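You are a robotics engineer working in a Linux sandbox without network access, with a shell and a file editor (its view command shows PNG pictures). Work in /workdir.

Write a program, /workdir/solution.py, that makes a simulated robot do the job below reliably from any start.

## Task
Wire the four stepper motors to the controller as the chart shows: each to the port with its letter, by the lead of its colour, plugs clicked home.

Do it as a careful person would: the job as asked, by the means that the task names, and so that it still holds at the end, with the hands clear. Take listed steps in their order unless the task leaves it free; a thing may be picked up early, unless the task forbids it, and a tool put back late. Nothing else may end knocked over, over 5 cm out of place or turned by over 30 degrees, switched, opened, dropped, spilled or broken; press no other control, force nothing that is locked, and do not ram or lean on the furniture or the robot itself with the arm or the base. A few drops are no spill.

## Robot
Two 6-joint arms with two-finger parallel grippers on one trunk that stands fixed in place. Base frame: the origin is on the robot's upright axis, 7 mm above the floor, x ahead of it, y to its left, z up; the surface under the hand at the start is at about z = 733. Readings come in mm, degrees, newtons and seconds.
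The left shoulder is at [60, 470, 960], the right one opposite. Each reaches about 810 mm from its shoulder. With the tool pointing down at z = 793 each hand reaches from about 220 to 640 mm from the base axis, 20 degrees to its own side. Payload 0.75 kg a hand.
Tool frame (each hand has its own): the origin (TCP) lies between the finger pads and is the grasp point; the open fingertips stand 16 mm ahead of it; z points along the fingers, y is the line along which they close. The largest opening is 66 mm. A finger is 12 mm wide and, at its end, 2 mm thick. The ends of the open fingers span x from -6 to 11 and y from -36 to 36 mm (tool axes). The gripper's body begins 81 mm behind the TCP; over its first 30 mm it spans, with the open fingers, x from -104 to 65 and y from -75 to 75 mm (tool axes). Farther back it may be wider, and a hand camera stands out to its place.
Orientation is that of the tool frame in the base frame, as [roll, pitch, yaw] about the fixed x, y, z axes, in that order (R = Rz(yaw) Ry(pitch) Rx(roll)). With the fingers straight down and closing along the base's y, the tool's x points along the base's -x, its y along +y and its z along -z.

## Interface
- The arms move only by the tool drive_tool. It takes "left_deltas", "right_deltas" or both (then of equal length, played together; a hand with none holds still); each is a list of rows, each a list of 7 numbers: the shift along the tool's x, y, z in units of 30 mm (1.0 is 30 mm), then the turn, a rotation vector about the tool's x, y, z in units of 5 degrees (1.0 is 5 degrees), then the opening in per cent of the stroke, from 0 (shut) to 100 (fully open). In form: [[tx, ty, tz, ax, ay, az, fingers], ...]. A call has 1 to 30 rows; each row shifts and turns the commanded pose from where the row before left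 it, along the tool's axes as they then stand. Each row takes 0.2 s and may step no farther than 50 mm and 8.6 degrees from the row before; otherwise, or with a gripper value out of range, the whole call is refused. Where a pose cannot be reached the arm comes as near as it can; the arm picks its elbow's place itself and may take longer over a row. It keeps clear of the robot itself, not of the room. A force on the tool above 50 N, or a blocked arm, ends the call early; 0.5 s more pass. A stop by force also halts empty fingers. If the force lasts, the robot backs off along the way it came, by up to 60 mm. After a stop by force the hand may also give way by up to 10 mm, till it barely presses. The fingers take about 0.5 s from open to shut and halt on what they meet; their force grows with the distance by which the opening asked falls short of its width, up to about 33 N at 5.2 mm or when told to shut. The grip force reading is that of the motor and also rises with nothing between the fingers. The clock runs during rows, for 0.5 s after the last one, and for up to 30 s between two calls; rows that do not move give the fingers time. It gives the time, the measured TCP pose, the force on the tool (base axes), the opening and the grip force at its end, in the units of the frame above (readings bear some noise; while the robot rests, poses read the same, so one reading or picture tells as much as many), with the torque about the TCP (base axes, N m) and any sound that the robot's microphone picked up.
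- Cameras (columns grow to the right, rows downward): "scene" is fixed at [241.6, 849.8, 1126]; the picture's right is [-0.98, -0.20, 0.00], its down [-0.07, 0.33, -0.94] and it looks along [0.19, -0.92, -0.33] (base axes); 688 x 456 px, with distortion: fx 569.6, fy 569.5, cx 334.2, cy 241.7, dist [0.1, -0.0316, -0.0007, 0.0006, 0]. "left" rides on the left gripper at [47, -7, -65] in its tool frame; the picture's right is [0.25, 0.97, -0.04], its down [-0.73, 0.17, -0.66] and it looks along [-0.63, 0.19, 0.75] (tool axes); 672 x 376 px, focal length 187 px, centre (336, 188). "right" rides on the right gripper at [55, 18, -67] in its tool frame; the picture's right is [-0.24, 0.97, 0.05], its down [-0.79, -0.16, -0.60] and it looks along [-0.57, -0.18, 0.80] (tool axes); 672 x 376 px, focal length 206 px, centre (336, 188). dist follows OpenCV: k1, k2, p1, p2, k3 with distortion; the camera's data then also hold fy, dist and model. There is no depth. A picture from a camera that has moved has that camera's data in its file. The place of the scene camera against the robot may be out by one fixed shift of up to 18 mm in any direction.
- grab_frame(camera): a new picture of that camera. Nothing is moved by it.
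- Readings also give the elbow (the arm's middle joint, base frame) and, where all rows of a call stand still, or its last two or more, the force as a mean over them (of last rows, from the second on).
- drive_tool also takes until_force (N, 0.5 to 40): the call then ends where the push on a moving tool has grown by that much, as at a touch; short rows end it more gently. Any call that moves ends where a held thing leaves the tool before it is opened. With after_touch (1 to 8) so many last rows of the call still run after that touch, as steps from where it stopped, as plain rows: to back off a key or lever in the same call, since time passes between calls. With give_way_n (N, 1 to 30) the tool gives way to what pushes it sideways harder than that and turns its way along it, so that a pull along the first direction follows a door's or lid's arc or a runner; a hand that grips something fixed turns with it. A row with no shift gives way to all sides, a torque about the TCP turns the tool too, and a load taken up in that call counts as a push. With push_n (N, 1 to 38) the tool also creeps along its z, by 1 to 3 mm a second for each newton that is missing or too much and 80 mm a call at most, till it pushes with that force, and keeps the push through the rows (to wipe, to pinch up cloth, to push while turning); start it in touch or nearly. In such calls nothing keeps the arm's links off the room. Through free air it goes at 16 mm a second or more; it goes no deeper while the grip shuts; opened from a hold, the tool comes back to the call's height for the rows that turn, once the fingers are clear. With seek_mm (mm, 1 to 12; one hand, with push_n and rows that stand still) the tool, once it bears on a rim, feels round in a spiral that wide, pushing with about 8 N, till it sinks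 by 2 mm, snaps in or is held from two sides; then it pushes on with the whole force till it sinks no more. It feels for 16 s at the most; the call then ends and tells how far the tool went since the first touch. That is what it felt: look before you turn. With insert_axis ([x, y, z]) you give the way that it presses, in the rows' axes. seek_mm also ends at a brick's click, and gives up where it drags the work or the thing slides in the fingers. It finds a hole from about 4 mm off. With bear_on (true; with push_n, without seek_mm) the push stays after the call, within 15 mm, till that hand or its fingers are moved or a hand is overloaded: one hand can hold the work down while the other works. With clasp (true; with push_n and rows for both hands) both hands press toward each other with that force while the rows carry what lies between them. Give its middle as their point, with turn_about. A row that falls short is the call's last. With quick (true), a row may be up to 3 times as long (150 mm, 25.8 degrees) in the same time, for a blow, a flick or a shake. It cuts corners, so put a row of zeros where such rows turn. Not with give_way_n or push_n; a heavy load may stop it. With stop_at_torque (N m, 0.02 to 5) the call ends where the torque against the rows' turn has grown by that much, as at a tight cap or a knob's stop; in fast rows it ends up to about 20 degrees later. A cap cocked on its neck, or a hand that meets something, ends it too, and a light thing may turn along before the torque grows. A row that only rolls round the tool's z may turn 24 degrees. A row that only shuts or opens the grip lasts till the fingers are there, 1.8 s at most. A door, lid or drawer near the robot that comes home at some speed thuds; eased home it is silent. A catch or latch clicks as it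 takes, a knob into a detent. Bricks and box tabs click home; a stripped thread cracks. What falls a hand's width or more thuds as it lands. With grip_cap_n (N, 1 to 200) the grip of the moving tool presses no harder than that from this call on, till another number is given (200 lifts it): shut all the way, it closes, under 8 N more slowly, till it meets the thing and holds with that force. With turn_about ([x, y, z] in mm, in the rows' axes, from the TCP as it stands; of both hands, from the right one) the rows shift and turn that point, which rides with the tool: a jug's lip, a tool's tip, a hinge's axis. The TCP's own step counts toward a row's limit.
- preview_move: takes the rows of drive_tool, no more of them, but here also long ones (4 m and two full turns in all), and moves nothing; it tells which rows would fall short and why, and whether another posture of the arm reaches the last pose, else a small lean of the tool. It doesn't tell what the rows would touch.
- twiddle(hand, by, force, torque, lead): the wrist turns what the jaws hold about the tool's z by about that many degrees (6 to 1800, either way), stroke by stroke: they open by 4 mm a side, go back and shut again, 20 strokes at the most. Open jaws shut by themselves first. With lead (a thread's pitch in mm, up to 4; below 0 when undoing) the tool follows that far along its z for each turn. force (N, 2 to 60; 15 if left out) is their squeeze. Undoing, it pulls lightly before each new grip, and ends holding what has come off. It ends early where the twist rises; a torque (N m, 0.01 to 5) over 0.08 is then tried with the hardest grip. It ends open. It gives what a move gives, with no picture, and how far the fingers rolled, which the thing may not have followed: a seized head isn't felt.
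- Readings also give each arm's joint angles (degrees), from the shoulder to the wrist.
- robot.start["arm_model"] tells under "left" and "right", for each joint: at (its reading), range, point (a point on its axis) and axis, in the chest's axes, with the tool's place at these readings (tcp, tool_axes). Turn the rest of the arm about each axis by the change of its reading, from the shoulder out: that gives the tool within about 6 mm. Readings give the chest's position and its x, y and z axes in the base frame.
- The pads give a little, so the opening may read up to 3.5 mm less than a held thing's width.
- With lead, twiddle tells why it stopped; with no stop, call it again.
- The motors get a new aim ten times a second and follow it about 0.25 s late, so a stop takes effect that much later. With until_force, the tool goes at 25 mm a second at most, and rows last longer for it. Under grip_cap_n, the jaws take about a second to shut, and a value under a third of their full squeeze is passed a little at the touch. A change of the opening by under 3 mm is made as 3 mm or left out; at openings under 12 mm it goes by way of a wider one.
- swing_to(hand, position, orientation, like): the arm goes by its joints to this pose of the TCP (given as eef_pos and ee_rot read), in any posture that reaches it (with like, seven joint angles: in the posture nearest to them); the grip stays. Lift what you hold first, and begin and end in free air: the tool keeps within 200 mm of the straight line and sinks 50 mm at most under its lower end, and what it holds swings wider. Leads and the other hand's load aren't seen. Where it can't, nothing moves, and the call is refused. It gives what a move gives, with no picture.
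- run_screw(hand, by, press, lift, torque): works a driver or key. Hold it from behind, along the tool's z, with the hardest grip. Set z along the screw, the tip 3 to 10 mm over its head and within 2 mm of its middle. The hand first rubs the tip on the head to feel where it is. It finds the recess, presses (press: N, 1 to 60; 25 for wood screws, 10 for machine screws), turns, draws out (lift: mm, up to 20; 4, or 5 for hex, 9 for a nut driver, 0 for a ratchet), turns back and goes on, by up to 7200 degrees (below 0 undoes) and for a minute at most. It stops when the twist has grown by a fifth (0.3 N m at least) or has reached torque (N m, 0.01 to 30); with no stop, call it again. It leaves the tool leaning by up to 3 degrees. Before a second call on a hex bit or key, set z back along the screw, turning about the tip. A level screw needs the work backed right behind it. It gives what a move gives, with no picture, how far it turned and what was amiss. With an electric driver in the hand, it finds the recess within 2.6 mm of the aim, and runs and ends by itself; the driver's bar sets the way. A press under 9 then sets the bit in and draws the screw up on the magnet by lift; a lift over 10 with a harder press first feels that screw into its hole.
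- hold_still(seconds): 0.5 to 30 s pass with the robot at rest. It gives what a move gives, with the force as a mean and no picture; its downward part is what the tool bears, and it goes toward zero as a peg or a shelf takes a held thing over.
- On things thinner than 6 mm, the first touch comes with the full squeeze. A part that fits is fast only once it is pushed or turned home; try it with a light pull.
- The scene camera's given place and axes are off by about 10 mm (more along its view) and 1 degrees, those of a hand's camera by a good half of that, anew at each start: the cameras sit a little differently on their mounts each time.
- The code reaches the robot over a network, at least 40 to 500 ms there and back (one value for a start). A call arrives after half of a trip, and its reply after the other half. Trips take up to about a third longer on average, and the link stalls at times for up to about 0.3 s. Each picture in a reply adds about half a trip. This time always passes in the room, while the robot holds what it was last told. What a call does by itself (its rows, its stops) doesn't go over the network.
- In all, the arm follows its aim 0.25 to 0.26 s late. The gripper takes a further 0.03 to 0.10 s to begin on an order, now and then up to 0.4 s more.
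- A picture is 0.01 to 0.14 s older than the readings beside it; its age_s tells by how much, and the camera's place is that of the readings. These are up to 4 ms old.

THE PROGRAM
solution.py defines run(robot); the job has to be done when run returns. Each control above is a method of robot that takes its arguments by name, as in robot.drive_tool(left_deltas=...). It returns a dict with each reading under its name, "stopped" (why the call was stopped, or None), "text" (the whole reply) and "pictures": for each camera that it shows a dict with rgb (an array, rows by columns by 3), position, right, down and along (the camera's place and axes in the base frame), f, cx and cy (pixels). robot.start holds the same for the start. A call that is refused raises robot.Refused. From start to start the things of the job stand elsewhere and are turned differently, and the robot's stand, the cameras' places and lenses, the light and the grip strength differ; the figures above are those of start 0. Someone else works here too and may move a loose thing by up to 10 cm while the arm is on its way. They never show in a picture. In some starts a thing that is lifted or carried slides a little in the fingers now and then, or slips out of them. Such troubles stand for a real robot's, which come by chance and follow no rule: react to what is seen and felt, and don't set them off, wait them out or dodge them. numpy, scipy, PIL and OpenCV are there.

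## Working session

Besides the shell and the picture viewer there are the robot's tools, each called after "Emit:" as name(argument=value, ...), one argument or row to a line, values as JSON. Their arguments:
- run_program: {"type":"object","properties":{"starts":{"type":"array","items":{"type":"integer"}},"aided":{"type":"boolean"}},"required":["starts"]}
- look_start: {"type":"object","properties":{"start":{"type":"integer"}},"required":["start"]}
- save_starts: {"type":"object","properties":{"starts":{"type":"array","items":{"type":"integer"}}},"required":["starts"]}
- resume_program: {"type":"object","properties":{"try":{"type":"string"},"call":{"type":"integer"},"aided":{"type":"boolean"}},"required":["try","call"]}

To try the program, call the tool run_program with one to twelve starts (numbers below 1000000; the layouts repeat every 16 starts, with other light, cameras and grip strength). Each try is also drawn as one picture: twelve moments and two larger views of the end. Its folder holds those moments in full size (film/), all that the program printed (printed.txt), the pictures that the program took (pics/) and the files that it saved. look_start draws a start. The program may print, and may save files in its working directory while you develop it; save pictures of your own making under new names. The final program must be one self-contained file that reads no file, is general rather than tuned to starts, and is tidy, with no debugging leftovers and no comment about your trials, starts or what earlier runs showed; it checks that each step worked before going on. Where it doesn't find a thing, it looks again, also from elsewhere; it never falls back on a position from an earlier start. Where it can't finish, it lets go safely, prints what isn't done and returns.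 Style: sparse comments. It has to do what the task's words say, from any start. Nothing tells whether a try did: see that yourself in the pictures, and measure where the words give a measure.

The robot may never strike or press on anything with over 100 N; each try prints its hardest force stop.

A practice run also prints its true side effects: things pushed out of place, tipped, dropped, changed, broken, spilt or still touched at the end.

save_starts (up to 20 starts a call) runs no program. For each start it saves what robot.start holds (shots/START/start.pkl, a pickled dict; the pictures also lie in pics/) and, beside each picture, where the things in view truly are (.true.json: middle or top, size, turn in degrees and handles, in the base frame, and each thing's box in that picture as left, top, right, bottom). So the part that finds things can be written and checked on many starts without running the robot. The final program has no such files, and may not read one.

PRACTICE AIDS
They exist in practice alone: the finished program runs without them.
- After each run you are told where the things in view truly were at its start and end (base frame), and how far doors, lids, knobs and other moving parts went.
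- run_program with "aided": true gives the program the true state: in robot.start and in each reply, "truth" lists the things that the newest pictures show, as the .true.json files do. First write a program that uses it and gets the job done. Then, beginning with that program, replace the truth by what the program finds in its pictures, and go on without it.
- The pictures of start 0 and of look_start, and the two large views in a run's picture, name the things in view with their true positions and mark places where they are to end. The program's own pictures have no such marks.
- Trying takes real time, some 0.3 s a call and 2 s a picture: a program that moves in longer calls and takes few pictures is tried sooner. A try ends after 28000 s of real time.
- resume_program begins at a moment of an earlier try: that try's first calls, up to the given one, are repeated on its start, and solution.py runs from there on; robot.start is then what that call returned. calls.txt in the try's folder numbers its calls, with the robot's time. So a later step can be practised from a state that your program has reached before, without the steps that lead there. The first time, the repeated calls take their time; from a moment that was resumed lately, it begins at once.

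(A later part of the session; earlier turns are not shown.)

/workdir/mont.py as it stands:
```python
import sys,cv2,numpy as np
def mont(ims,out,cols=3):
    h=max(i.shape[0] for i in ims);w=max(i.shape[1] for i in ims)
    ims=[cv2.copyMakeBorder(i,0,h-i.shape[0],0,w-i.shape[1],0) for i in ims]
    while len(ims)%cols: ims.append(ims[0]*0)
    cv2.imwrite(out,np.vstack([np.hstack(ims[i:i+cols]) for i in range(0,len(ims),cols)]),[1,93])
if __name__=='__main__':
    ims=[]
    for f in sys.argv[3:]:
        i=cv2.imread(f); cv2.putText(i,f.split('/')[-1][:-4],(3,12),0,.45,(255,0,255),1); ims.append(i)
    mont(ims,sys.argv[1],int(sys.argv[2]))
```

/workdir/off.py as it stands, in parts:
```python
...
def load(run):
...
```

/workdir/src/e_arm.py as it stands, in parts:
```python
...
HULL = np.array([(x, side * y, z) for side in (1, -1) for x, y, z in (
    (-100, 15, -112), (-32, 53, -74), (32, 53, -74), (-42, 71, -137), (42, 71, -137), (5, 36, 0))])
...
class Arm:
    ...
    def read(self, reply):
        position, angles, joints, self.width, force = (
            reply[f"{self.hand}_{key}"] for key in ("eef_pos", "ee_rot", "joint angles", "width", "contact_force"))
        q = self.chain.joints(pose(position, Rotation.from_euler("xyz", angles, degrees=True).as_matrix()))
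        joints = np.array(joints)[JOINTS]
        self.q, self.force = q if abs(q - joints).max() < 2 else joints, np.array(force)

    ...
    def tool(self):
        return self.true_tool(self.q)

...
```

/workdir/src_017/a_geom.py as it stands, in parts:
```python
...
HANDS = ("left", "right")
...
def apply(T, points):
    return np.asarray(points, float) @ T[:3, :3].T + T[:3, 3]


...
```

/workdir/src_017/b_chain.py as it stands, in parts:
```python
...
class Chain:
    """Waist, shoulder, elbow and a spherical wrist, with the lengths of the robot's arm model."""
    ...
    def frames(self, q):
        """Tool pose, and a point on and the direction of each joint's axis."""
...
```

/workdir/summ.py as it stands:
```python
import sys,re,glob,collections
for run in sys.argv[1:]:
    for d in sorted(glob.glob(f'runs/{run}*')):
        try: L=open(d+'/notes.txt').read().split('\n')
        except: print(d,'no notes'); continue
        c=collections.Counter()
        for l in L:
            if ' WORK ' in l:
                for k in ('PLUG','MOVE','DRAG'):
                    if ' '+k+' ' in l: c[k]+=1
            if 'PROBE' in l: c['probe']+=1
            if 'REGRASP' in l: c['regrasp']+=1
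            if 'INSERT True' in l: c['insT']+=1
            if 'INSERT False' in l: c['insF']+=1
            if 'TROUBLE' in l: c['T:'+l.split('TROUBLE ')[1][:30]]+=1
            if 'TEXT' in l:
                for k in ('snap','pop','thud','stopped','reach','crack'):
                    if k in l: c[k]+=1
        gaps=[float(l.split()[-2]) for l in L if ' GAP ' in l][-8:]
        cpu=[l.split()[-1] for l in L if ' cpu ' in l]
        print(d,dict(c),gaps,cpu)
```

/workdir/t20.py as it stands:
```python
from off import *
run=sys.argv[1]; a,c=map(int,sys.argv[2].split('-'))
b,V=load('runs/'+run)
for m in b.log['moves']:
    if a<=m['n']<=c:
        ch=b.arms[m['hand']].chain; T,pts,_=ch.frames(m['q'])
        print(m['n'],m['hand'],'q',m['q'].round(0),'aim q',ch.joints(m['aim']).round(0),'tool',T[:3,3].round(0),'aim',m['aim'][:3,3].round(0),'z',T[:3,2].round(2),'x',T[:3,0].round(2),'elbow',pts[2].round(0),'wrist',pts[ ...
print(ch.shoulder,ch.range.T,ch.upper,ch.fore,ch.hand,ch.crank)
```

Emit:
run_program(
  starts=[10,13,14,15,22,24,16,18],
  aided=true,
)

```text
start 10: the program ran to its end; ended at 69 s after 28 calls; force stops 0; side effects: none; picture: runs/020_start10/film.png
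truly, at the start (base frame, mm): green motor lead middle [292.0, 141.0, 740.0]; green motor plug middle [268.0, 381.0, 745.0], turned 1.0 degrees; green motor plug middle [281.0, -86.0, 745.0], turned 147.0 degrees; yellow motor lead middle [334.0, 40.0, 740.0]; yellow motor plug middle [322.0, 289.0, 745.0], turned 1.0 degrees; yellow motor plug middle [346.0, -209.0, 745.0], turned -177.0 degrees; blue motor lead middle [369.0, 92.0, 741.0]; blue motor plug middle [347.0, 334.0, 745.0], turned -3.0 degrees; blue motor plug middle [438.0, -138.0, 745.0], turned -140.0 degrees; red motor lead middle [435.0, 92.0, 742.0]; red motor plug middle [418.0, 332.0, 745.0], turned 27.0 degrees; red motor plug middle [381.0, -147.0, 745.0], turned 162.0 degrees; dusting brush middle [298.0, 491.0, 795.0], turned -66.0 degrees; dropper bottle middle [255.0, 445.0, 794.0], turned -59.0 degrees; cleaning caddy middle [481.0, 533.0, 759.0], turned -93.0 degrees; grease pot middle [254.0, 577.0, 772.0], turned -117.0 degrees
truly, at the end (base frame, mm): green motor lead middle [292.0, 141.0, 740.0]; green motor plug middle [268.0, 381.0, 745.0], turned 1.0 degrees; green motor plug middle [281.0, -86.0, 745.0], turned 147.0 degrees; yellow motor lead middle [334.0, 40.0, 740.0]; yellow motor plug middle [322.0, 289.0, 745.0], turned 1.0 degrees; yellow motor plug middle [346.0, -209.0, 745.0], turned -177.0 degrees; blue motor lead middle [369.0, 92.0, 741.0]; blue motor plug middle [347.0, 334.0, 745.0], turned -3.0 degrees; blue motor plug middle [438.0, -138.0, 745.0], turned -140.0 degrees; red motor lead middle [435.0, 92.0, 742.0]; red motor plug middle [418.0, 332.0, 745.0], turned 27.0 degrees; red motor plug middle [381.0, -147.0, 745.0], turned 162.0 degrees; dropper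 bottle middle [255.0, 445.0, 794.0], turned -59.0 degrees; dusting brush middle [298.0, 491.0, 795.0], turned -66.0 degrees; grease pot middle [254.0, 577.0, 772.0], turned -117.0 degrees; bed glue stick middle [282.0, 683.0, 788.0], turned -90.0 degrees
Giving up: the right arm was stopped (out of reach)
Not done: all leads

start 13: the program ran to its end; ended at 919 s after 671 calls; force stops 0; side effects: none; picture: runs/020_start13/film.png
truly, at the start (base frame, mm): green motor lead middle [296.0, -71.0, 744.0]; green motor plug middle [311.0, 159.0, 749.0], turned -29.0 degrees; green motor plug middle [251.0, -296.0, 749.0], turned 167.0 degrees; yellow motor lead middle [347.0, 10.0, 744.0]; yellow motor plug middle [369.0, 258.0, 749.0], turned -5.0 degrees; yellow motor plug middle [326.0, -237.0, 749.0], turned 175.0 degrees; blue motor lead middle [444.0, -23.0, 744.0]; blue motor plug middle [479.0, 200.0, 749.0], turned -36.0 degrees; blue motor plug middle [353.0, -233.0, 749.0], turned 150.0 degrees; red motor lead middle [495.0, -2.0, 746.0]; red motor plug middle [521.0, 222.0, 749.0], turned 6.0 degrees; red motor plug middle [417.0, -207.0, 749.0], turned -178.0 degrees; dropper bottle middle [361.0, 326.0, 794.0], turned -75.0 degrees; dusting brush middle [311.0, 376.0, 795.0], turned -74.0 degrees; grease pot middle [332.0, 475.0, 774.0], turned -85.0 degrees; bed glue stick middle [342.0, 567.0, 789.0], turned -126.0 degrees
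truly, at the end (base frame, mm): green motor lead middle [315.0, -73.0, 749.0]; green motor plug middle [292.0, 14.0, 749.0], turned -63.0 degrees; green motor plug middle [526.0, -62.0, 771.0], turned -93.0 degrees; yellow motor lead middle [453.0, -49.0, 761.0]; yellow motor plug middle [546.0, 141.0, 770.0], turned -94.0 degrees; yellow motor plug middle [507.0, -254.0, 772.0], turned -98.0 degrees; blue motor lead middle [414.0, -59.0, 752.0]; blue motor plug middle [538.0, 57.0, 770.0], turned -96.0 degrees; blue motor plug middle [513.0, -191.0, 771.0], turned -94.0 degrees; red motor lead middle [436.0, 37.0, 752.0]; red motor plug middle [550.0, 184.0, 770.0], turned -93.0 degrees; red motor plug middle [520.0, -126.0, 771.0], turned -96.0 degrees; dusting brush middle [311.0, 376.0, 795.0], turned -74.0 degrees; dropper bottle middle [361.0, 326.0, 794.0], turned -75.0 degrees; cleaning caddy middle [543.0, 477.0, 762.0], turned -64.0 degrees
green lead to Z of the controller: the left arm was stopped (out of reach)
green lead to Z of the controller: the left arm was stopped (out of reach)
green lead to Z of the controller: the left arm was stopped (out of reach)
green lead to Z of the controller: the left arm was stopped (out of reach)
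green lead to Z of the controller: the left arm was stopped (out of reach)
green lead to Z of the controller: the left arm was stopped (out of reach)
green lead to Z of the controller: the left arm was stopped (out of reach)
green lead to Z of the controller: the left arm was stopped (out of reach)
green lead to Z of the controller: the left arm was stopped (out of reach)
green lead to Z of the controller: the left arm was stopped (out of reach)
green lead to Z of the controller: the left arm was stopped (out of reach)
green lead to Z of the controller: the left arm was stopped (out of reach)
green lead to Z of the controller: the left arm was stopped (out of reach)
green lead to Z of the controller: the left arm was stopped (out of reach)
Not done: green lead to Z of the controller

start 14: the program ran to its end; ended at 612 s after 394 calls; force stops 0; side effects: none; picture: runs/020_start14/film.png
truly, at the start (base frame, mm): green motor lead middle [372.0, 8.0, 750.0]; green motor plug middle [308.0, 242.0, 752.0], turned 19.0 degrees; green motor plug middle [332.0, -205.0, 753.0], turned 136.0 degrees; yellow motor lead middle [379.0, 33.0, 748.0]; yellow motor plug middle [403.0, 267.0, 752.0], turned -30.0 degrees; yellow motor plug middle [374.0, -211.0, 752.0], turned 176.0 degrees; blue motor lead middle [389.0, 4.0, 750.0]; blue motor plug middle [337.0, 242.0, 752.0], turned 1.0 degrees; blue motor plug middle [470.0, -229.0, 752.0], turned -159.0 degrees; red motor lead middle [514.0, -16.0, 748.0]; red motor plug middle [477.0, 211.0, 752.0], turned -19.0 degrees; red motor plug middle [498.0, -249.0, 752.0], turned 161.0 degrees; dropper bottle middle [361.0, 349.0, 799.0], turned -62.0 degrees; dusting brush middle [289.0, 405.0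, 800.0], turned -129.0 degrees
truly, at the end (base frame, mm): green motor lead middle [413.0, 52.0, 759.0]; green motor plug middle [540.0, 125.0, 775.0], turned -90.0 degrees; green motor plug middle [539.0, -36.0, 775.0], turned -91.0 degrees; yellow motor lead middle [462.0, -31.0, 760.0]; yellow motor plug middle [540.0, 168.0, 774.0], turned -88.0 degrees; yellow motor plug middle [539.0, -230.0, 775.0], turned -92.0 degrees; blue motor lead middle [445.0, -18.0, 758.0]; blue motor plug middle [540.0, 81.0, 775.0], turned -90.0 degrees; blue motor plug middle [539.0, -166.0, 775.0], turned -88.0 degrees; red motor lead middle [440.0, 46.0, 755.0]; red motor plug middle [540.0, 212.0, 774.0], turned -90.0 degrees; red motor plug middle [539.0, -101.0, 775.0], turned -91.0 degrees; dusting brush middle [289.0, 405.0, 800.0], turned -129.0 degrees; dropper bottle middle [361.0, 349.0, 799.0], turned -62.0 degrees; grease pot middle [298.0, 536.0, 778.0], turned -92.0 degrees; bed glue stick middle [345.0, 578.0, 794.0], turned -88.0 degrees
All eight plugs are home.

start 15: the program ran to its end; ended at 567 s after 408 calls; force stops 0; side effects: none; picture: runs/020_start15/film.png
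truly, at the start (base frame, mm): green motor lead middle [306.0, -10.0, 749.0]; green motor plug middle [292.0, 229.0, 753.0], turned 29.0 degrees; green motor plug middle [237.0, -244.0, 753.0], turned 164.0 degrees; yellow motor lead middle [483.0, 48.0, 749.0]; yellow motor plug middle [456.0, 292.0, 753.0], turned 13.0 degrees; yellow motor plug middle [483.0, -196.0, 753.0], turned 171.0 degrees; blue motor lead middle [359.0, 52.0, 749.0]; blue motor plug middle [366.0, 299.0, 753.0], turned -3.0 degrees; blue motor plug middle [329.0, -193.0, 753.0], turned 170.0 degrees; red motor lead middle [451.0, -31.0, 749.0]; red motor plug middle [439.0, 202.0, 753.0], turned 5.0 degrees; red motor plug middle [357.0, -237.0, 753.0], turned 133.0 degrees; dropper bottle middle [380.0, 356.0, 800.0], turned -64.0 degrees; dusting brush middle [336.0, 435.0, 801.0], turned -69.0 degrees; grease pot middle [349.0, 498.0, 779.0], turned -74.0 degrees
truly, at the end (base frame, mm): green motor lead middle [411.0, 40.0, 759.0]; green motor plug middle [542.0, 90.0, 774.0], turned -97.0 degrees; green motor plug middle [522.0, -71.0, 776.0], turned -97.0 degrees; yellow motor lead middle [454.0, -57.0, 757.0]; yellow motor plug middle [547.0, 131.0, 774.0], turned -96.0 degrees; yellow motor plug middle [499.0, -264.0, 776.0], turned -99.0 degrees; blue motor lead middle [409.0, -57.0, 758.0]; blue motor plug middle [537.0, 49.0, 774.0], turned -98.0 degrees; blue motor plug middle [507.0, -199.0, 775.0], turned -99.0 degrees; red motor lead middle [433.0, 31.0, 757.0]; red motor plug middle [552.0, 172.0, 774.0], turned -97.0 degrees; red motor plug middle [514.0, -135.0, 776.0], turned -98.0 degrees; dusting brush middle [336.0, 435.0, 801.0], turned -69.0 degrees; dropper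 bottle middle [380.0, 356.0, 800.0], turned -64.0 degrees; grease pot middle [349.0, 498.0, 779.0], turned -74.0 degrees; bed glue stick middle [361.0, 605.0, 795.0], turned -99.0 degrees
All eight plugs are home.

start 22: the program ran to its end; ended at 809 s after 547 calls; force stops 0; side effects: none; picture: runs/020_start22/film.png
truly, at the start (base frame, mm): green motor lead middle [313.0, -11.0, 738.0]; green motor plug middle [334.0, 232.0, 742.0], turned -20.0 degrees; green motor plug middle [301.0, -256.0, 742.0], turned 176.0 degrees; yellow motor lead middle [429.0, -22.0, 738.0]; yellow motor plug middle [429.0, 212.0, 742.0], turned -31.0 degrees; yellow motor plug middle [470.0, -264.0, 742.0], turned -174.0 degrees; blue motor lead middle [494.0, -94.0, 738.0]; blue motor plug middle [544.0, 148.0, 742.0], turned -11.0 degrees; blue motor plug middle [424.0, -321.0, 742.0], turned 125.0 degrees; red motor lead middle [437.0, -78.0, 739.0]; red motor plug middle [482.0, 160.0, 742.0], turned 10.0 degrees; red motor plug middle [398.0, -322.0, 742.0], turned 157.0 degrees; dropper bottle middle [359.0, 268.0, 789.0], turned -68.0 degrees; dusting brush middle [325.0, 379.0, 790.0], turned -121.0 degrees; grease pot middle [321.0, 469.0, 768.0], turned -59.0 degrees
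truly, at the end (base frame, mm): green motor lead middle [405.0, 11.0, 747.0]; green motor plug middle [534.0, 62.0, 763.0], turned -96.0 degrees; green motor plug middle [520.0, -98.0, 764.0], turned -95.0 degrees; yellow motor lead middle [454.0, -79.0, 747.0]; yellow motor plug middle [537.0, 103.0, 763.0], turned -91.0 degrees; yellow motor plug middle [503.0, -292.0, 764.0], turned -97.0 degrees; blue motor lead middle [407.0, -95.0, 744.0]; blue motor plug middle [531.0, 20.0, 763.0], turned -95.0 degrees; blue motor plug middle [508.0, -228.0, 764.0], turned -95.0 degrees; red motor lead middle [428.0, 5.0, 748.0]; red motor plug middle [542.0, 147.0, 763.0], turned -95.0 degrees; red motor plug middle [514.0, -163.0, 764.0], turned -95.0 degrees; dusting brush middle [325.0, 379.0, 790.0], turned -121.0 degrees; dropper bottle middle [359.0, 268.0, 789.0], turned -68.0 degrees; cleaning caddy middle [540.0, 374.0, 756.0], turned -104.0 degrees
red lead to X of the controller: its plug has gone
red lead to X of the controller: its plug has gone
All eight plugs are home.

start 24: the program ran to its end; ended at 960 s after 537 calls; force stops 0; side effects: none; picture: runs/020_start24/film.png
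truly, at the start (base frame, mm): green motor lead middle [305.0, 89.0, 733.0]; green motor plug middle [269.0, 329.0, 737.0], turned 20.0 degrees; green motor plug middle [257.0, -143.0, 737.0], turned 176.0 degrees; yellow motor lead middle [408.0, 90.0, 733.0]; yellow motor plug middle [384.0, 313.0, 737.0], turned 49.0 degrees; yellow motor plug middle [331.0, -126.0, 737.0], turned 128.0 degrees; blue motor lead middle [495.0, 134.0, 733.0]; blue motor plug middle [442.0, 369.0, 737.0], turned 28.0 degrees; blue motor plug middle [486.0, -102.0, 737.0], turned -161.0 degrees; red motor lead middle [379.0, 72.0, 734.0]; red motor plug middle [347.0, 308.0, 737.0], turned -12.0 degrees; red motor plug middle [409.0, -168.0, 737.0], turned 158.0 degrees; dropper bottle middle [333.0, 404.0, 779.0], turned -137.0 degrees; dusting brush middle [347.0, 489.0, 780.0], turned -51.0 degrees
truly, at the end (base frame, mm): green motor lead middle [409.0, 130.0, 743.0]; green motor plug middle [533.0, 181.0, 759.0], turned -94.0 degrees; green motor plug middle [529.0, 20.0, 760.0], turned -94.0 degrees; yellow motor lead middle [461.0, 32.0, 741.0]; yellow motor plug middle [534.0, 222.0, 759.0], turned -89.0 degrees; yellow motor plug middle [526.0, -175.0, 760.0], turned -93.0 degrees; blue motor lead middle [415.0, 20.0, 740.0]; blue motor plug middle [532.0, 137.0, 759.0], turned -90.0 degrees; blue motor plug middle [528.0, -111.0, 760.0], turned -89.0 degrees; red motor lead middle [437.0, 87.0, 742.0]; red motor plug middle [534.0, 265.0, 759.0], turned -88.0 degrees; red motor plug middle [528.0, -45.0, 760.0], turned -92.0 degrees; dropper bottle middle [333.0, 404.0, 779.0], turned -137.0 degrees; dusting brush middle [347.0, 489.0, 780.0], turned -51.0 degrees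; grease pot middle [349.0, 543.0, 760.0], turned -127.0 degrees; bed glue stick middle [301.0, 587.0, 774.0], turned -73.0 degrees
green lead to Z of the motors: the left arm was stopped (out of reach)
green lead to Z of the motors: the left arm was stopped (out of reach)
green lead to Z of the motors: the right arm was stopped (out of reach)
green lead to Z of the motors: the right arm was stopped (out of reach)
All eight plugs are home.

start 16: the program ran to its end; ended at 1286 s after 791 calls; force stops 1, the hardest at 50 N; side effects: none; picture: runs/020_start16/film.png
truly, at the start (base frame, mm): green motor lead middle [355.0, 122.0, 736.0]; green motor plug middle [395.0, 367.0, 740.0], turned 0.0 degrees; green motor plug middle [267.0, -108.0, 740.0], turned 153.0 degrees; yellow motor lead middle [335.0, 34.0, 736.0]; yellow motor plug middle [281.0, 275.0, 740.0], turned -2.0 degrees; yellow motor plug middle [380.0, -209.0, 740.0], turned -170.0 degrees; blue motor lead middle [498.0, 138.0, 736.0]; blue motor plug middle [482.0, 374.0, 740.0], turned 15.0 degrees; blue motor plug middle [440.0, -80.0, 740.0], turned 132.0 degrees; red motor lead middle [510.0, 124.0, 736.0]; red motor plug middle [423.0, 347.0, 740.0], turned 34.0 degrees; red motor plug middle [500.0, -115.0, 740.0], turned 163.0 degrees; dusting brush middle [327.0, 485.0, 788.0], turned -133.0 degrees; dropper bottle middle [259.0, 430.0, 786.0], turned -122.0 degrees; grease pot middle [254.0, 570.0, 765.0], turned -43.0 degrees; cleaning caddy middle [480.0, 578.0, 754.0], turned -52.0 degrees
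truly, at the end (base frame, mm): green motor lead middle [405.0, 140.0, 744.0]; green motor plug middle [527.0, 217.0, 762.0], turned -86.0 degrees; green motor plug middle [537.0, 57.0, 763.0], turned -85.0 degrees; yellow motor lead middle [463.0, 47.0, 755.0]; yellow motor plug middle [524.0, 261.0, 762.0], turned -85.0 degrees; yellow motor plug middle [550.0, -136.0, 763.0], turned -90.0 degrees; blue motor lead middle [454.0, 25.0, 745.0]; blue motor plug middle [530.0, 173.0, 762.0], turned -86.0 degrees; blue motor plug middle [546.0, -72.0, 763.0], turned -87.0 degrees; red motor lead middle [433.0, 140.0, 744.0]; red motor plug middle [521.0, 306.0, 762.0], turned -85.0 degrees; red motor plug middle [542.0, -7.0, 763.0], turned -88.0 degrees; dropper bottle middle [259.0, 430.0, 786.0], turned -122.0 degrees; dusting brush middle [327.0, 485.0, 788.0], turned -133.0 degrees; grease pot middle [254.0, 570.0, 765.0], turned -43.0 degrees; bed glue stick middle [275.0, 672.0, 781.0], turned -68.0 degrees
red lead to X of the motors: the right arm was stopped (stopped in row 3 (right hand): the force on the tool passed its limit at 50 N (the readings are from after the stop); the commanded pose is now the measured one)
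blue lead to E of the motors: its plug isn't in the socket
yellow lead to Y of the controller: its plug isn't in the socket
blue lead to E of the motors: the fingers didn't get its plug alone
yellow lead to Y of the controller: its plug has gone
yellow lead to Y of the controller: the fingers didn't get its cord alone
All eight plugs are home.

start 18: the program ran to its end; ended at 1297 s after 943 calls; force stops 2, the hardest at 50 N; side effects: none; picture: runs/020_start18/film.png
truly, at the start (base frame, mm): green motor lead middle [313.0, -1.0, 747.0]; green motor plug middle [373.0, 240.0, 751.0], turned -14.0 degrees; green motor plug middle [254.0, -242.0, 751.0], turned 166.0 degrees; yellow motor lead middle [312.0, -76.0, 749.0]; yellow motor plug middle [318.0, 164.0, 751.0], turned -16.0 degrees; yellow motor plug middle [349.0, -314.0, 751.0], turned -146.0 degrees; blue motor lead middle [321.0, -98.0, 747.0]; blue motor plug middle [386.0, 141.0, 751.0], turned -15.0 degrees; blue motor plug middle [256.0, -338.0, 751.0], turned 165.0 degrees; red motor lead middle [480.0, -2.0, 747.0]; red motor plug middle [407.0, 185.0, 751.0], turned 71.0 degrees; red motor plug middle [405.0, -217.0, 751.0], turned 158.0 degrees; dropper bottle middle [304.0, 320.0, 793.0], turned -108.0 degrees; dusting brush middle [371.0, 357.0, 794.0], turned -108.0 degrees; grease pot middle [335.0, 471.0, 774.0], turned -90.0 degrees
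truly, at the end (base frame, mm): green motor lead middle [398.0, -11.0, 758.0]; green motor plug middle [528.0, 45.0, 774.0], turned -97.0 degrees; green motor plug middle [515.0, -116.0, 774.0], turned -94.0 degrees; yellow motor lead middle [442.0, -104.0, 760.0]; yellow motor plug middle [532.0, 86.0, 773.0], turned -92.0 degrees; yellow motor plug middle [498.0, -310.0, 774.0], turned -98.0 degrees; blue motor lead middle [401.0, -109.0, 756.0]; blue motor plug middle [525.0, 1.0, 773.0], turned -92.0 degrees; blue motor plug middle [503.0, -246.0, 774.0], turned -94.0 degrees; red motor lead middle [422.0, -16.0, 754.0]; red motor plug middle [535.0, 128.0, 773.0], turned -91.0 degrees; red motor plug middle [509.0, -181.0, 774.0], turned -96.0 degrees; dropper bottle middle [304.0, 320.0, 793.0], turned -108.0 degrees; dusting brush middle [371.0, 357.0, 794.0], turned -108.0 degrees; grease pot middle [335.0, 471.0, 774.0], turned -90.0 degrees; cleaning caddy middle [545.0, 424.0, 763.0], turned -118.0 degrees
red lead to X of the controller: its plug has moved
blue lead to E of the controller: the right arm was stopped (stopped in row 3 (right hand): the force on the tool passed its limit at 50 N (the readings are from after the stop); the commanded pose is now the measured one)
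blue lead to E of the controller: the left arm was stopped (stopped in row 12 (left hand): the held thing left the tool; the commanded pose is now the measured one)
blue lead to E of the controller: the left arm was stopped (stopped in row 14 (left hand): the held thing left the tool; the commanded pose is now the measured one)
blue lead to E of the controller: the left arm was stopped (stopped in row 12 (left hand): the held thing left the tool; the commanded pose is now the measured one)
blue lead to E of the controller: the left arm was stopped (stopped in row 10 (left hand): the held thing left the tool; the commanded pose is now the measured one)
blue lead to E of the controller: the right arm was stopped (stopped in row 4 (right hand): the held thing left the tool; the commanded pose is now the measured one)
blue lead to E of the controller: the right arm was stopped (stopped in row 8 (right hand): the force on the tool passed its limit at 50 N (the readings are from after the stop); the commanded pose is now the measured one)
blue lead to E of the controller: the right arm was stopped (stopped in row 7 (right hand): the held thing left the tool; the commanded pose is now the measured one)
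Not done: blue lead to E of the controller
```

```bash
cd /workdir; python3 summ.py 020 | cut -c1-330; tail -5 runs/020_start10/notes.txt | cut -c1-300; python3 t20.py 020_start10 22-28 | cut -c1-250; for s in 13 24; do echo == $s; grep -E "WORK|TROUBLE|REGRASP|PROBE [1-9]|TEXT.*(reach|pop|stop)|CORD|drag" runs/020_start$s/notes.txt | grep -v "TROUBLE the .* arm was" | cut -c1-250 | awk '/out of reach/{n++} n<6'; done
```

```text
runs/020_start10 {'reach': 1} [] ['2.41']
runs/020_start13 {'MOVE': 12, 'PLUG': 13, 'probe': 7, 'snap': 7, 'insT': 7, 'reach': 14, 'T:the left arm was stopped (out ': 14, 'DRAG': 7} [0.39, 0.37, 0.6, 0.2, 0.25, 0.59, 0.86, 1.17] ['43.57']
runs/020_start14 {'PLUG': 8, 'probe': 8, 'snap': 8, 'insT': 8} [0.69, 0.92, 0.5, 0.3, 0.32, -0.21, 0.63, 0.36] ['22.14']
runs/020_start15 {'PLUG': 8, 'probe': 8, 'snap': 8, 'insT': 8, 'DRAG': 1} [0.34, 0.43, 0.17, 0.01, 0.39, -0.27, 0.31, 0.14] ['23.49']
runs/020_start16 {'DRAG': 6, 'PLUG': 12, 'probe': 13, 'snap': 10, 'insT': 10, 'MOVE': 4, 'stopped': 1, 'T:the right arm was stopped (sto': 1, 'pop': 2, "T:its plug isn't in the socket": 2, "T:the fingers didn't get its plu": 1, 'T:its plug has gone': 1, "T:the fingers didn't get its cor": 1} [1.07, 0.34, 0.52, 0.82, 0.36, 0.32, 
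runs/020_start18 {'MOVE': 2, 'T:its plug has moved': 1, 'PLUG': 10, 'probe': 23, 'snap': 8, 'insT': 8, 'insF': 5, 'stopped': 8, 'T:the right arm was stopped (sto': 4, 'T:the left arm was stopped (stop': 4} [-4.04, -2.81, 0.77, -0.03, 0.05, -2.74, -2.03, -1.28] ['39.14']
runs/020_start22 {'DRAG': 5, 'PLUG': 10, 'probe': 9, 'snap': 8, 'insT': 8, 'MOVE': 1, 'T:its plug has gone': 2} [0.35, 0.11, -0.0, -1.43, 0.4, 0.02, 0.45, 0.08] ['30.37']
runs/020_start24 {'PLUG': 10, 'snap': 8, 'probe': 8, 'insT': 8, 'DRAG': 3, 'MOVE': 4, 'reach': 4, 'T:the left arm was stopped (out ': 2, 'T:the right arm was stopped (out': 2} [0.59, 0.57, 0.88, 0.35, 0.57, 0.48, 0.61, 0.58] ['33.06']
  59.7 #25 letters ['X', 'Y', 'Z', 'E'] 2.96 0.44
  59.7 #25 letters ['X', 'Y', 'Z', 'E'] 2.39 0.21
  61.7 #26 TEXT ["right hand out of reach, approached as far as the arm can: row 2 (row 2: the arm would meet the robot's body; short by 11.0 mm and 1.0 degrees)", 'the right wrist leant on something, up to 5 N']
  66.2 #27 TEXT ['the right wrist leant on something, up to 8 N']
  68.7 #28 cpu 2.41
23 right q [ 65.  35.  91. -77.  53. -61.] aim q [ 66.  35.  91. -77.  53. -61.] tool [426. -46. 890.] aim [424. -42. 900.] z [ 0.86  0.02 -0.5 ] x [ 0.5  -0.05  0.86] elbow [ 153. -268. 1170.] wrist [253. -50. 990.]
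24 right q [  80.   57.   72. -106.   90.  -46.] aim q [  81.   57.   72. -106.   90.  -46.] tool [341.  42. 927.] aim [340.  43. 926.] z [0.98 0.01 0.2 ] x [-0.2  -0.07  0.98] elbow [ 107. -190. 1075.] wrist [146.  39. 886.]
26 right q [  83.   58.   75. -106.   95.  -43.] aim q [  85.   59.   77. -105.   96.  -42.] tool [315.  31. 913.] aim [300.  27. 901.] z [0.97 0.   0.25] x [-0.25 -0.06  0.97] elbow [  95. -186. 1069.] wrist [121.  30. 863.]
27 right q [ 45.  10. 101.  -6.  76. -40.] aim q [ 44.   9. 101.  -6.  76. -40.] tool [ 334. -228.  938.] aim [ 336. -230.  944.] z [-0.01 -0.17 -0.99] x [-0.06 -0.98  0.17] elbow [ 139. -392. 1245.] wrist [ 337. -195. 1134.]
28 right q [ 31. -21. 123.  -9.  81. -74.] aim q [ 30. -22. 123.  -9.  81. -74.] tool [ 274. -377. 1002.] aim [ 275. -380. 1005.] z [ 0.04 -0.15 -0.99] x [ 0.28 -0.95  0.15] elbow [  14. -497. 1261.] wrist [ 267. -348. 1199.]
[  60. -470.  960.] [[-175. -104.    2. -175. -105. -175.]
 [ 175.   70.  178.  175.  126.  175.]] 305.82692817997565 300.0009833317218 199.7621335488786 11.227649082916795
== 13
 123.5 #63 WORK red lead to X of the controller [523.58 234.79 747.97] 97.17 MOVE left 20
 152.7 #86 WORK red lead to X of the controller [411.01 224.02 747.97] 92.62 PLUG left 40
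 203.9 #126 WORK red lead to X of the motors [ 404.63 -234.08  747.97] -122.94 PLUG right 40
 255.5 #165 WORK blue lead to E of the controller [488.55 228.25 747.97] 62.65 PLUG left 40
 303.1 #203 WORK yellow lead to Y of the controller [373.55 270.99 747.97] 84.63 PLUG left 40
 351.4 #241 WORK green lead to Z of the motors [ 253.75 -308.99  747.97] -103.9 PLUG right 40
 396.3 #277 WORK blue lead to E of the motors [ 343.73 -261.39  747.97] -151.73 PLUG right 40
 442.6 #312 WORK yellow lead to Y of the motors [ 329.89 -248.86  747.97] -96.82 PLUG right 40
 489.9 #349 WORK green lead to Z of the controller [323.96 180.48 747.97] 29.24 MOVE left 25
 497.0 #355 TEXT ["left hand out of reach, approached as far as the arm can: row 2 (row 2: the arm would meet the robot's body; short by 4.0 mm and 0.0 degrees)"]
 503.2 #360 WORK green lead to Z of the controller [323.46 179.94 747.97] 29.31 MOVE left 25
 509.8 #364 TEXT ["left hand out of reach, approached as far as the arm can: row 7 (row 7: the arm would meet the robot's body; short by 7.0 mm and 0.0 degrees)"]
 514.9 #369 WORK green lead to Z of the controller [324.07 180.19 747.97] 32.28 DRAG False False
 514.9 #369 drag 48.69 [282.56 155.25 742.97] [282.56  95.25 742.97] left 0 0
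 533.9 #385 WORK green lead to Z of the controller [322.61 122.27 747.97] 32.79 MOVE left 25
 541.0 #391 TEXT ["left hand out of reach, approached as far as the arm can: row 2 (row 2: the arm would meet the robot's body; short by 3.0 mm and 0.0 degrees)"]
 547.1 #396 WORK green lead to Z of the controller [321.87 121.62 747.97] 32.3 MOVE left 25
 555.0 #402 TEXT ["left hand out of reach, approached as far as the arm can: row 2 (row 2: the arm would meet the robot's body; short by 4.0 mm and 0.0 degrees)"]
 559.9 #407 WORK green lead to Z of the controller [321.94 122.86 747.97] 31.06 DRAG False False
 559.9 #407 drag 48.9 [281.55  95.76 742.97] [281.55  35.76 742.97] left 0 0
 578.8 #423 WORK green lead to Z of the controller [321.89  63.33 747.97] 30.94 MOVE left 25
 586.1 #429 TEXT ["left hand out of reach, approached as far as the arm can: row 2 (row 2: the arm would meet the robot's body; short by 9.0 mm and 1.0 degrees)"]
 592.4 #434 WORK green lead to Z of the controller [321.53  63.56 747.97] 31.54 MOVE left 25
== 24
 144.2 #63 WORK blue lead to E of the controller [432.44 382.11 735.28] 118.89 PLUG left 34
 209.4 #102 WORK blue lead to E of the motors [ 530.75 -206.62  735.28] -74.55 DRAG None None
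 209.4 #102 drag 48.83 [ 519.97 -159.25  730.28] [ 442.03 -114.25  730.28] right 30 35
 237.4 #119 WORK blue lead to E of the motors [ 480.7  -145.16  735.28] -40.57 PLUG right 40
 291.6 #155 WORK red lead to X of the controller [346.11 324.33 735.28] 82.15 PLUG left 40
 346.2 #190 WORK red lead to X of the motors [ 399.97 -145.2   735.28] -87.48 PLUG right 34
 404.4 #226 WORK yellow lead to Y of the controller [372.23 323.48 735.28] 140.04 PLUG left 40
 468.5 #264 WORK yellow lead to Y of the motors [ 308.08 -136.16  735.28] -160.83 PLUG right 40
 532.3 #302 WORK green lead to Z of the controller [262.52 341.26 735.28] 111.44 PLUG left 34
 624.2 #356 WORK green lead to Z of the motors [ 246.09 -187.72  735.28] -103.61 MOVE right 25
 656.8 #376 WORK green lead to Z of the motors [353.9  -69.95 735.28] -30.71 PLUG left 34
 668.1 #379 TEXT ["left hand out of reach, approached as far as the arm can: row 4 (row 4: the arm would meet the robot's body; short by 16.0 mm and 0.0 degrees)"]
 678.4 #383 WORK green lead to Z of the motors [354.4  -70.51 735.28] -30.21 PLUG left 34
 689.2 #386 TEXT ["left hand out of reach, approached as far as the arm can: row 4 (row 4: the arm would meet the robot's body; short by 21.0 mm and 0.0 degrees)"]
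 699.6 #390 WORK green lead to Z of the motors [354.   -70.15 735.28] -31.05 DRAG False False
 699.6 #390 drag 48.95 [313.   -43.88 730.28] [283.     8.09 730.28] right 0 0
 744.6 #409 WORK green lead to Z of the motors [319.43 -24.48 735.28] -35.45 MOVE right 25
 752.3 #413 TEXT ["right hand out of reach, approached as far as the arm can: row 7 (row 7: the arm would meet the robot's body; short by 4.0 mm and 0.0 degrees)"]
 760.4 #418 WORK green lead to Z of the motors [319.79 -24.74 735.28] -34.41 MOVE right 25
 769.0 #422 TEXT ["right hand out of reach, approached as far as the arm can: row 7 (row 7: the arm would meet the robot's body; short by 8.0 mm and 0.0 degrees)"]
 776.4 #427 WORK green lead to Z of the motors [319.49 -23.99 735.28] -34.98 DRAG False False
 776.4 #427 drag 48.81 [280.41   4.82 730.28] [280.41  64.82 730.28] left 0 0
 811.9 #445 WORK green lead to Z of the motors [314.65  30.54 735.28] -33.35 MOVE left 10
 845.1 #467 WORK green lead to Z of the motors [422.55  66.65 735.28] 1.46 PLUG left 40
```

```bash
cd /workdir && cat > t21.py << 'EOF'
from off import *
for run in sorted(glob.glob('runs/020*')):
    L=pickle.load(open(run+'/log.pkl','rb')); notes=open(run+'/notes.txt').read()
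    ch={h:Chain(L['model'][h],[0,0,960]) for h in HANDS}
    ns=[int(x) for x in re.findall(r'#(\d+) TEXT .*out of reach',notes)]
    for m in L['moves']:
        if m['n'] in ns[:8]:
            T=ch[m['hand']].tool(m['q']); p=apply(T,HULL); k=p[:,0].argmin(); pa=apply(m['aim'],HULL)
            print(run[5:],m['n'],m['hand'],'tool',T[:3,3].round(),'k',k,p[k].round(),'aim',pa[k].round(),'wrist',ch[m['hand']].frames(m['q'])[1][3].round())
EOF
python3 t21.py; grep -l leant runs/0*/notes.txt; for s in 18; do echo == $s; grep -E "WORK|TROUBLE|REGRASP|PROBE|INSERT|GAP|TEXT.*(reach|pop|stop)|CORD|drag| width" runs/020_start$s/notes.txt | grep -v "TROUBLE the .* arm was" | cut -c1-150 ; done
```

```text
020_start10 26 right tool [315.  31. 913.] k 10 [170.  99. 924.] aim [156.  94. 910.] wrist [121.  30. 863.]
020_start13 355 left tool [308. 174. 787.] k 6 [184. 110. 844.] aim [176. 112. 827.] wrist [234. 128. 967.]
020_start13 364 left tool [305. 174. 789.] k 6 [181. 110. 847.] aim [181. 110. 841.] wrist [233. 128. 969.]
020_start13 391 left tool [304. 115. 787.] k 6 [183.  45. 845.] aim [180.  48. 834.] wrist [233.  65. 968.]
020_start13 402 left tool [306. 116. 784.] k 6 [185.  47. 843.] aim [183.  43. 836.] wrist [236.  67. 965.]
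020_start13 429 left tool [306.  56. 786.] k 6 [183. -10. 844.] aim [179.  -7. 837.] wrist [234.   9. 966.]
020_start13 438 left tool [304.  56. 789.] k 6 [181. -10. 847.] aim [181.  -6. 842.] wrist [232.   9. 969.]
020_start13 463 left tool [302.  -1. 790.] k 6 [179. -66. 848.] aim [179. -66. 843.] wrist [230. -47. 970.]
020_start13 472 left tool [303.   2. 788.] k 6 [181. -64. 847.] aim [178. -66. 841.] wrist [233. -46. 969.]
020_start24 379 left tool [311. -62. 808.] k 3 [174. -56. 890.] aim [175. -52. 868.] wrist [211.   1. 969.]
020_start24 386 left tool [310. -63. 813.] k 3 [173. -58. 895.] aim [169. -59. 875.] wrist [209.  -1. 974.]
020_start24 413 right tool [308. -22. 782.] k 0 [185.  46. 838.] aim [172.  46. 821.] wrist [237.  34. 961.]
020_start24 422 right tool [308. -18. 782.] k 0 [184.  48. 838.] aim [183.  52. 830.] wrist [236.  34. 961.]
runs/020_start10/notes.txt
== 18
 121.1 #63 WORK red lead to X of the controller [404.91 185.33 757.38] 159.61 MOVE left 10
 129.4 #66 TROUBLE its plug has moved
 134.4 #69 WORK red lead to X of the controller [399.33 189.61 757.38] 158.76 MOVE left 10
 150.1 #82 width 17.23 clearance 0
 165.4 #92 WORK red lead to X of the controller [455.57 181.06 757.38] 89.22 PLUG left 34
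 179.6 #104 width 16.92 clearance 0
 198.3 #119 PROBE 0 [0.  0.4] [4.95 1.94 0.75] [8.41 0.81 0.43]
 204.0 #122 INSERT True 11.91 [  41.47   43.68   83.15  -36.6    32.74 -114.22]
 208.1 #126 GAP red lead to X of the controller -1.82 True
 215.7 #130 WORK red lead to X of the motors [ 390.06 -276.34  757.38] -97.32 PLUG right 40
 229.0 #142 width 16.92 clearance 0
 245.8 #157 PROBE 0 [0.  0.4] [ 1.42  1.02 -2.02] [ 1.5   1.66 -4.49]
 259.7 #169 PROBE 1 [-1.   -1.75] [ 1.16 -1.42 -2.72] [ 1.32 -1.33 -4.5 ]
 273.3 #181 PROBE 2 [-0.75 -0.25] [ 1.38 -0.35 -1.66] [ 1.34  0.12 -3.55]
 286.9 #193 PROBE 3 [-0.25  1.  ] [ 1.47 -0.75 -0.04] [ 1.51  0.09 -1.79]
 300.6 #205 PROBE 4 [ 0.   -1.75] [ 1.46  0.19 -2.25] [ 1.5   0.16 -4.12]
 316.9 #220 PROBE 0 [0.  0.4] [ 1.42  1.54 -1.53] [ 1.75  2.61 -3.21]
 330.4 #232 PROBE 1 [-0.5 -2. ] [ 1.54 -0.03 -4.64] [ 1.69  0.66 -6.26]
 343.7 #244 PROBE 2 [-1.   -0.75] [ 1.35  0.14 -1.62] [ 1.46  0.55 -2.9 ]
 357.1 #256 PROBE 3 [-0.75  1.  ] [ 1.88 -1.01  1.51] [ 6.05 -0.09  2.3 ]
 362.6 #259 INSERT True 9.69 [ 46.05  38.07 100.99 -72.24  31.77 -72.08]
 366.6 #263 GAP red lead to X of the motors 0.55 True
 374.1 #267 WORK yellow lead to Y of the controller [329.5  171.97 757.38] 73.15 PLUG left 40
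 386.9 #279 width 16.92 clearance 0
 404.4 #294 PROBE 0 [0.  0.4] [4.36 1.81 0.07] [ 7.48  1.35 -0.12]
 413.3 #298 INSERT True 12.19 [  46.05   47.29   78.36  -46.14   33.67 -101.56]
 418.4 #302 GAP yellow lead to Y of the controller -2.62 True
 426.7 #306 WORK yellow lead to Y of the motors [ 346.89 -313.64  757.38] -73.26 PLUG right 40
 441.5 #320 width 16.92 clearance 0
 457.5 #335 PROBE 0 [0.  0.4] [ 4.82 -1.25  1.52] [8.89 0.04 2.33]
 463.0 #338 INSERT True 12.87 [  31.31   27.89  122.85 -105.18   21.58  -49.97]
 466.8 #342 GAP yellow lead to Y of the motors -3.8 True
 471.3 #345 WORK blue lead to E of the motors [ 249.63 -352.69  757.38] -106.05 PLUG right 40
 484.8 #357 width 16.92 clearance 0
 502.0 #372 PROBE 0 [0.  0.4] [ 4.41 -1.24  0.68] [ 4.63 -2.07 -1.02]
 519.5 #379 INSERT False 5.22 [ 40.2   32.35 112.4  -78.2   26.77 -72.03]
 534.8 #393 PROBE 0 [0.  0.4] [ 5.08 -3.73 -0.03] [ 5.45 -4.29 -3.23]
 550.4 #399 INSERT False 4.98 [ 38.66  31.67 114.79 -84.5   23.7  -66.65]
 565.7 #413 PROBE 0 [0.  0.4] [ 4.75 -2.3   0.21] [ 4.79 -2.73 -1.89]
 581.8 #419 INSERT False 4.89 [ 37.6   31.11 115.22 -84.72  20.81 -68.18]
 596.0 #430 WORK blue lead to E of the motors [ 425.01 -248.35  757.38] -7.61 PLUG right 40
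 607.2 #442 width 16.92 clearance 0
 622.6 #457 PROBE 0 [0.  0.4] [ 4.01 -2.02  0.47] [ 4.24 -2.64 -1.01]
 636.1 #469 PROBE 1 [ 0. -6.] [ 4.11 -2.18 -6.48] [ 4.45 -2.45 -8.15]
 650.0 #481 PROBE 2 [ 0. -6.] [ 4.15 -2.32 -6.79] [ 4.63 -3.05 -8.45]
 662.6 #486 INSERT False 4.99 [ 37.89  33.78 110.06 -63.67  23.88 -85.01]
 678.0 #500 PROBE 0 [0.  0.4] [ 4.32 -2.82  0.36] [ 4.87 -3.7  -1.13]
 698.6 #508 INSERT False 5.14 [ 38.33  33.16 109.05 -59.86  26.45 -91.  ]
 715.4 #522 WORK blue lead to E of the motors [ 420.72 -317.05  757.38] -34.96 PLUG right 40
 727.1 #534 width 16.92 clearance 0
 742.8 #549 PROBE 0 [0.  0.4] [ 4.39 -0.3   1.15] [8.76 0.94 1.39]
 748.3 #552 INSERT True 12.04 [ 39.57  32.22 113.14 -85.78  26.1  -63.36]
 752.0 #556 GAP blue lead to E of the motors -2.4 True
 759.4 #560 WORK blue lead to E of the controller [392.82 153.96 757.38] 72.73 PLUG left 40
 771.5 #572 width 16.5 clearance 0
 789.2 #587 PROBE 0 [0.  0.4] [4.25 0.38 1.82] [8.49 1.08 0.45]
 798.7 #591 INSERT True 13.76 [  52.45   59.43   52.55  -35.67   48.08 -109.95]
 803.3 #595 GAP blue lead to E of the controller -3.32 True
 807.8 #598 WORK green lead to Z of the controller [383.91 250.53 757.38] 75.6 PLUG left 40
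 821.0 #611 width 16.92 clearance 0
 838.5 #626 PROBE 0 [0.  0.4] [ 5.32  1.17 -0.2 ] [ 6.16  0.41 -0.55]
 854.6 #632 INSERT True 13.05 [  49.63   53.52   65.    -39.57   42.39 -104.23]
 859.3 #636 GAP green lead to Z of the controller -3.33 True
 867.6 #640 WORK green lead to Z of the motors [ 248.83 -282.82  757.38] -97.77 PLUG right 40
 880.8 #652 width 16.92 clearance 0
 898.2 #667 PROBE 0 [0.  0.4] [0.81 1.03 0.12] [6.19 0.16 0.19]
 903.2 #670 INSERT True 8.34 [ 50.84  45.13  85.56 -60.15  38.75 -83.09]
 907.2 #674 GAP green lead to Z of the motors -0.15 True
 912.5 #678 GAP yellow lead to Y of the motors -4.31 True
 916.6 #682 GAP blue lead to E of the motors -2.95 True
 921.0 #686 GAP red lead to X of the motors 0.59 True
 925.1 #690 GAP green lead to Z of the motors -0.07 True
 929.7 #694 GAP blue lead to E of the controller 2.26 True
 946.8 #703 TEXT ['stopped in row 3 (right hand): the force on the tool passed its limit at 50 N (the readings are from after the stop); the commanded
 961.2 #710 GAP green lead to Z of the controller -3.04 True
 965.3 #714 GAP yellow lead to Y of the controller -2.18 True
 969.4 #718 GAP red lead to X of the controller -0.85 True
 974.3 #722 GAP blue lead to E of the controller -2.92 False
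 982.4 #727 TEXT ['stopped in row 12 (left hand): the held thing left the tool; the commanded pose is now the measured one']
 986.7 #731 GAP blue lead to E of the controller -2.71 False
 995.7 #736 TEXT ['stopped in row 14 (left hand): the held thing left the tool; the commanded pose is now the measured one']
1000.8 #740 GAP blue lead to E of the controller -2.95 False
1016.0 #750 GAP blue lead to E of the controller -3.23 False
1031.8 #760 GAP blue lead to E of the controller -3.29 False
1032.7 #762 GAP blue lead to E of the controller -2.95 False
1050.9 #773 GAP blue lead to E of the controller -3.28 False
1060.6 #781 GAP blue lead to E of the controller -3.12 False
1061.5 #783 GAP blue lead to E of the controller -3.43 False
1070.3 #791 GAP blue lead to E of the controller -2.42 False
1078.6 #796 TEXT ['stopped in row 12 (left hand): the held thing left the tool; the commanded pose is now the measured one']
1083.1 #800 GAP blue lead to E of the controller -1.5 False
1090.6 #805 TEXT ['stopped in row 10 (left hand): the held thing left the tool; the commanded pose is now the measured one']
1103.9 #812 GAP yellow lead to Y of the motors -4.05 True
1108.1 #816 GAP blue lead to E of the motors -2.49 True
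1112.2 #820 GAP red lead to X of the motors 0.73 True
1116.4 #824 GAP green lead to Z of the motors -0.06 True
1120.9 #828 GAP blue lead to E of the controller 0.16 False
1138.8 #837 TEXT ['stopped in row 4 (right hand): the held thing left the tool; the commanded pose is now the measured one']
1153.1 #844 GAP green lead to Z of the controller -2.15 True
1157.2 #848 GAP yellow lead to Y of the controller -2.29 True
1161.3 #852 GAP red lead to X of the controller -1.35 True
1170.6 #857 GAP yellow lead to Y of the motors -4.07 True
1174.7 #861 GAP blue lead to E of the motors -3.05 True
1178.8 #865 GAP red lead to X of the motors 0.56 True
1182.8 #869 GAP green lead to Z of the motors -0.08 True
1187.7 #873 GAP blue lead to E of the controller 2.87 False
1202.9 #881 TEXT ['stopped in row 8 (right hand): the force on the tool passed its limit at 50 N (the readings are from after the stop); the commanded
1217.5 #888 GAP green lead to Z of the controller -2.62 True
1221.5 #892 GAP yellow lead to Y of the controller -1.95 True
1225.6 #896 GAP red lead to X of the controller -1.33 True
1235.0 #901 GAP yellow lead to Y of the motors -4.04 True
1239.2 #905 GAP blue lead to E of the motors -2.81 True
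1243.3 #909 GAP red lead to X of the motors 0.77 True
1247.4 #913 GAP green lead to Z of the motors -0.03 True
1251.9 #917 GAP blue lead to E of the controller 0.05 False
1269.4 #926 TEXT ['stopped in row 7 (right hand): the held thing left the tool; the commanded pose is now the measured one']
1283.7 #933 GAP green lead to Z of the controller -2.74 True
1288.0 #937 GAP yellow lead to Y of the controller -2.03 True
1292.1 #941 GAP red lead to X of the controller -1.28 True
```

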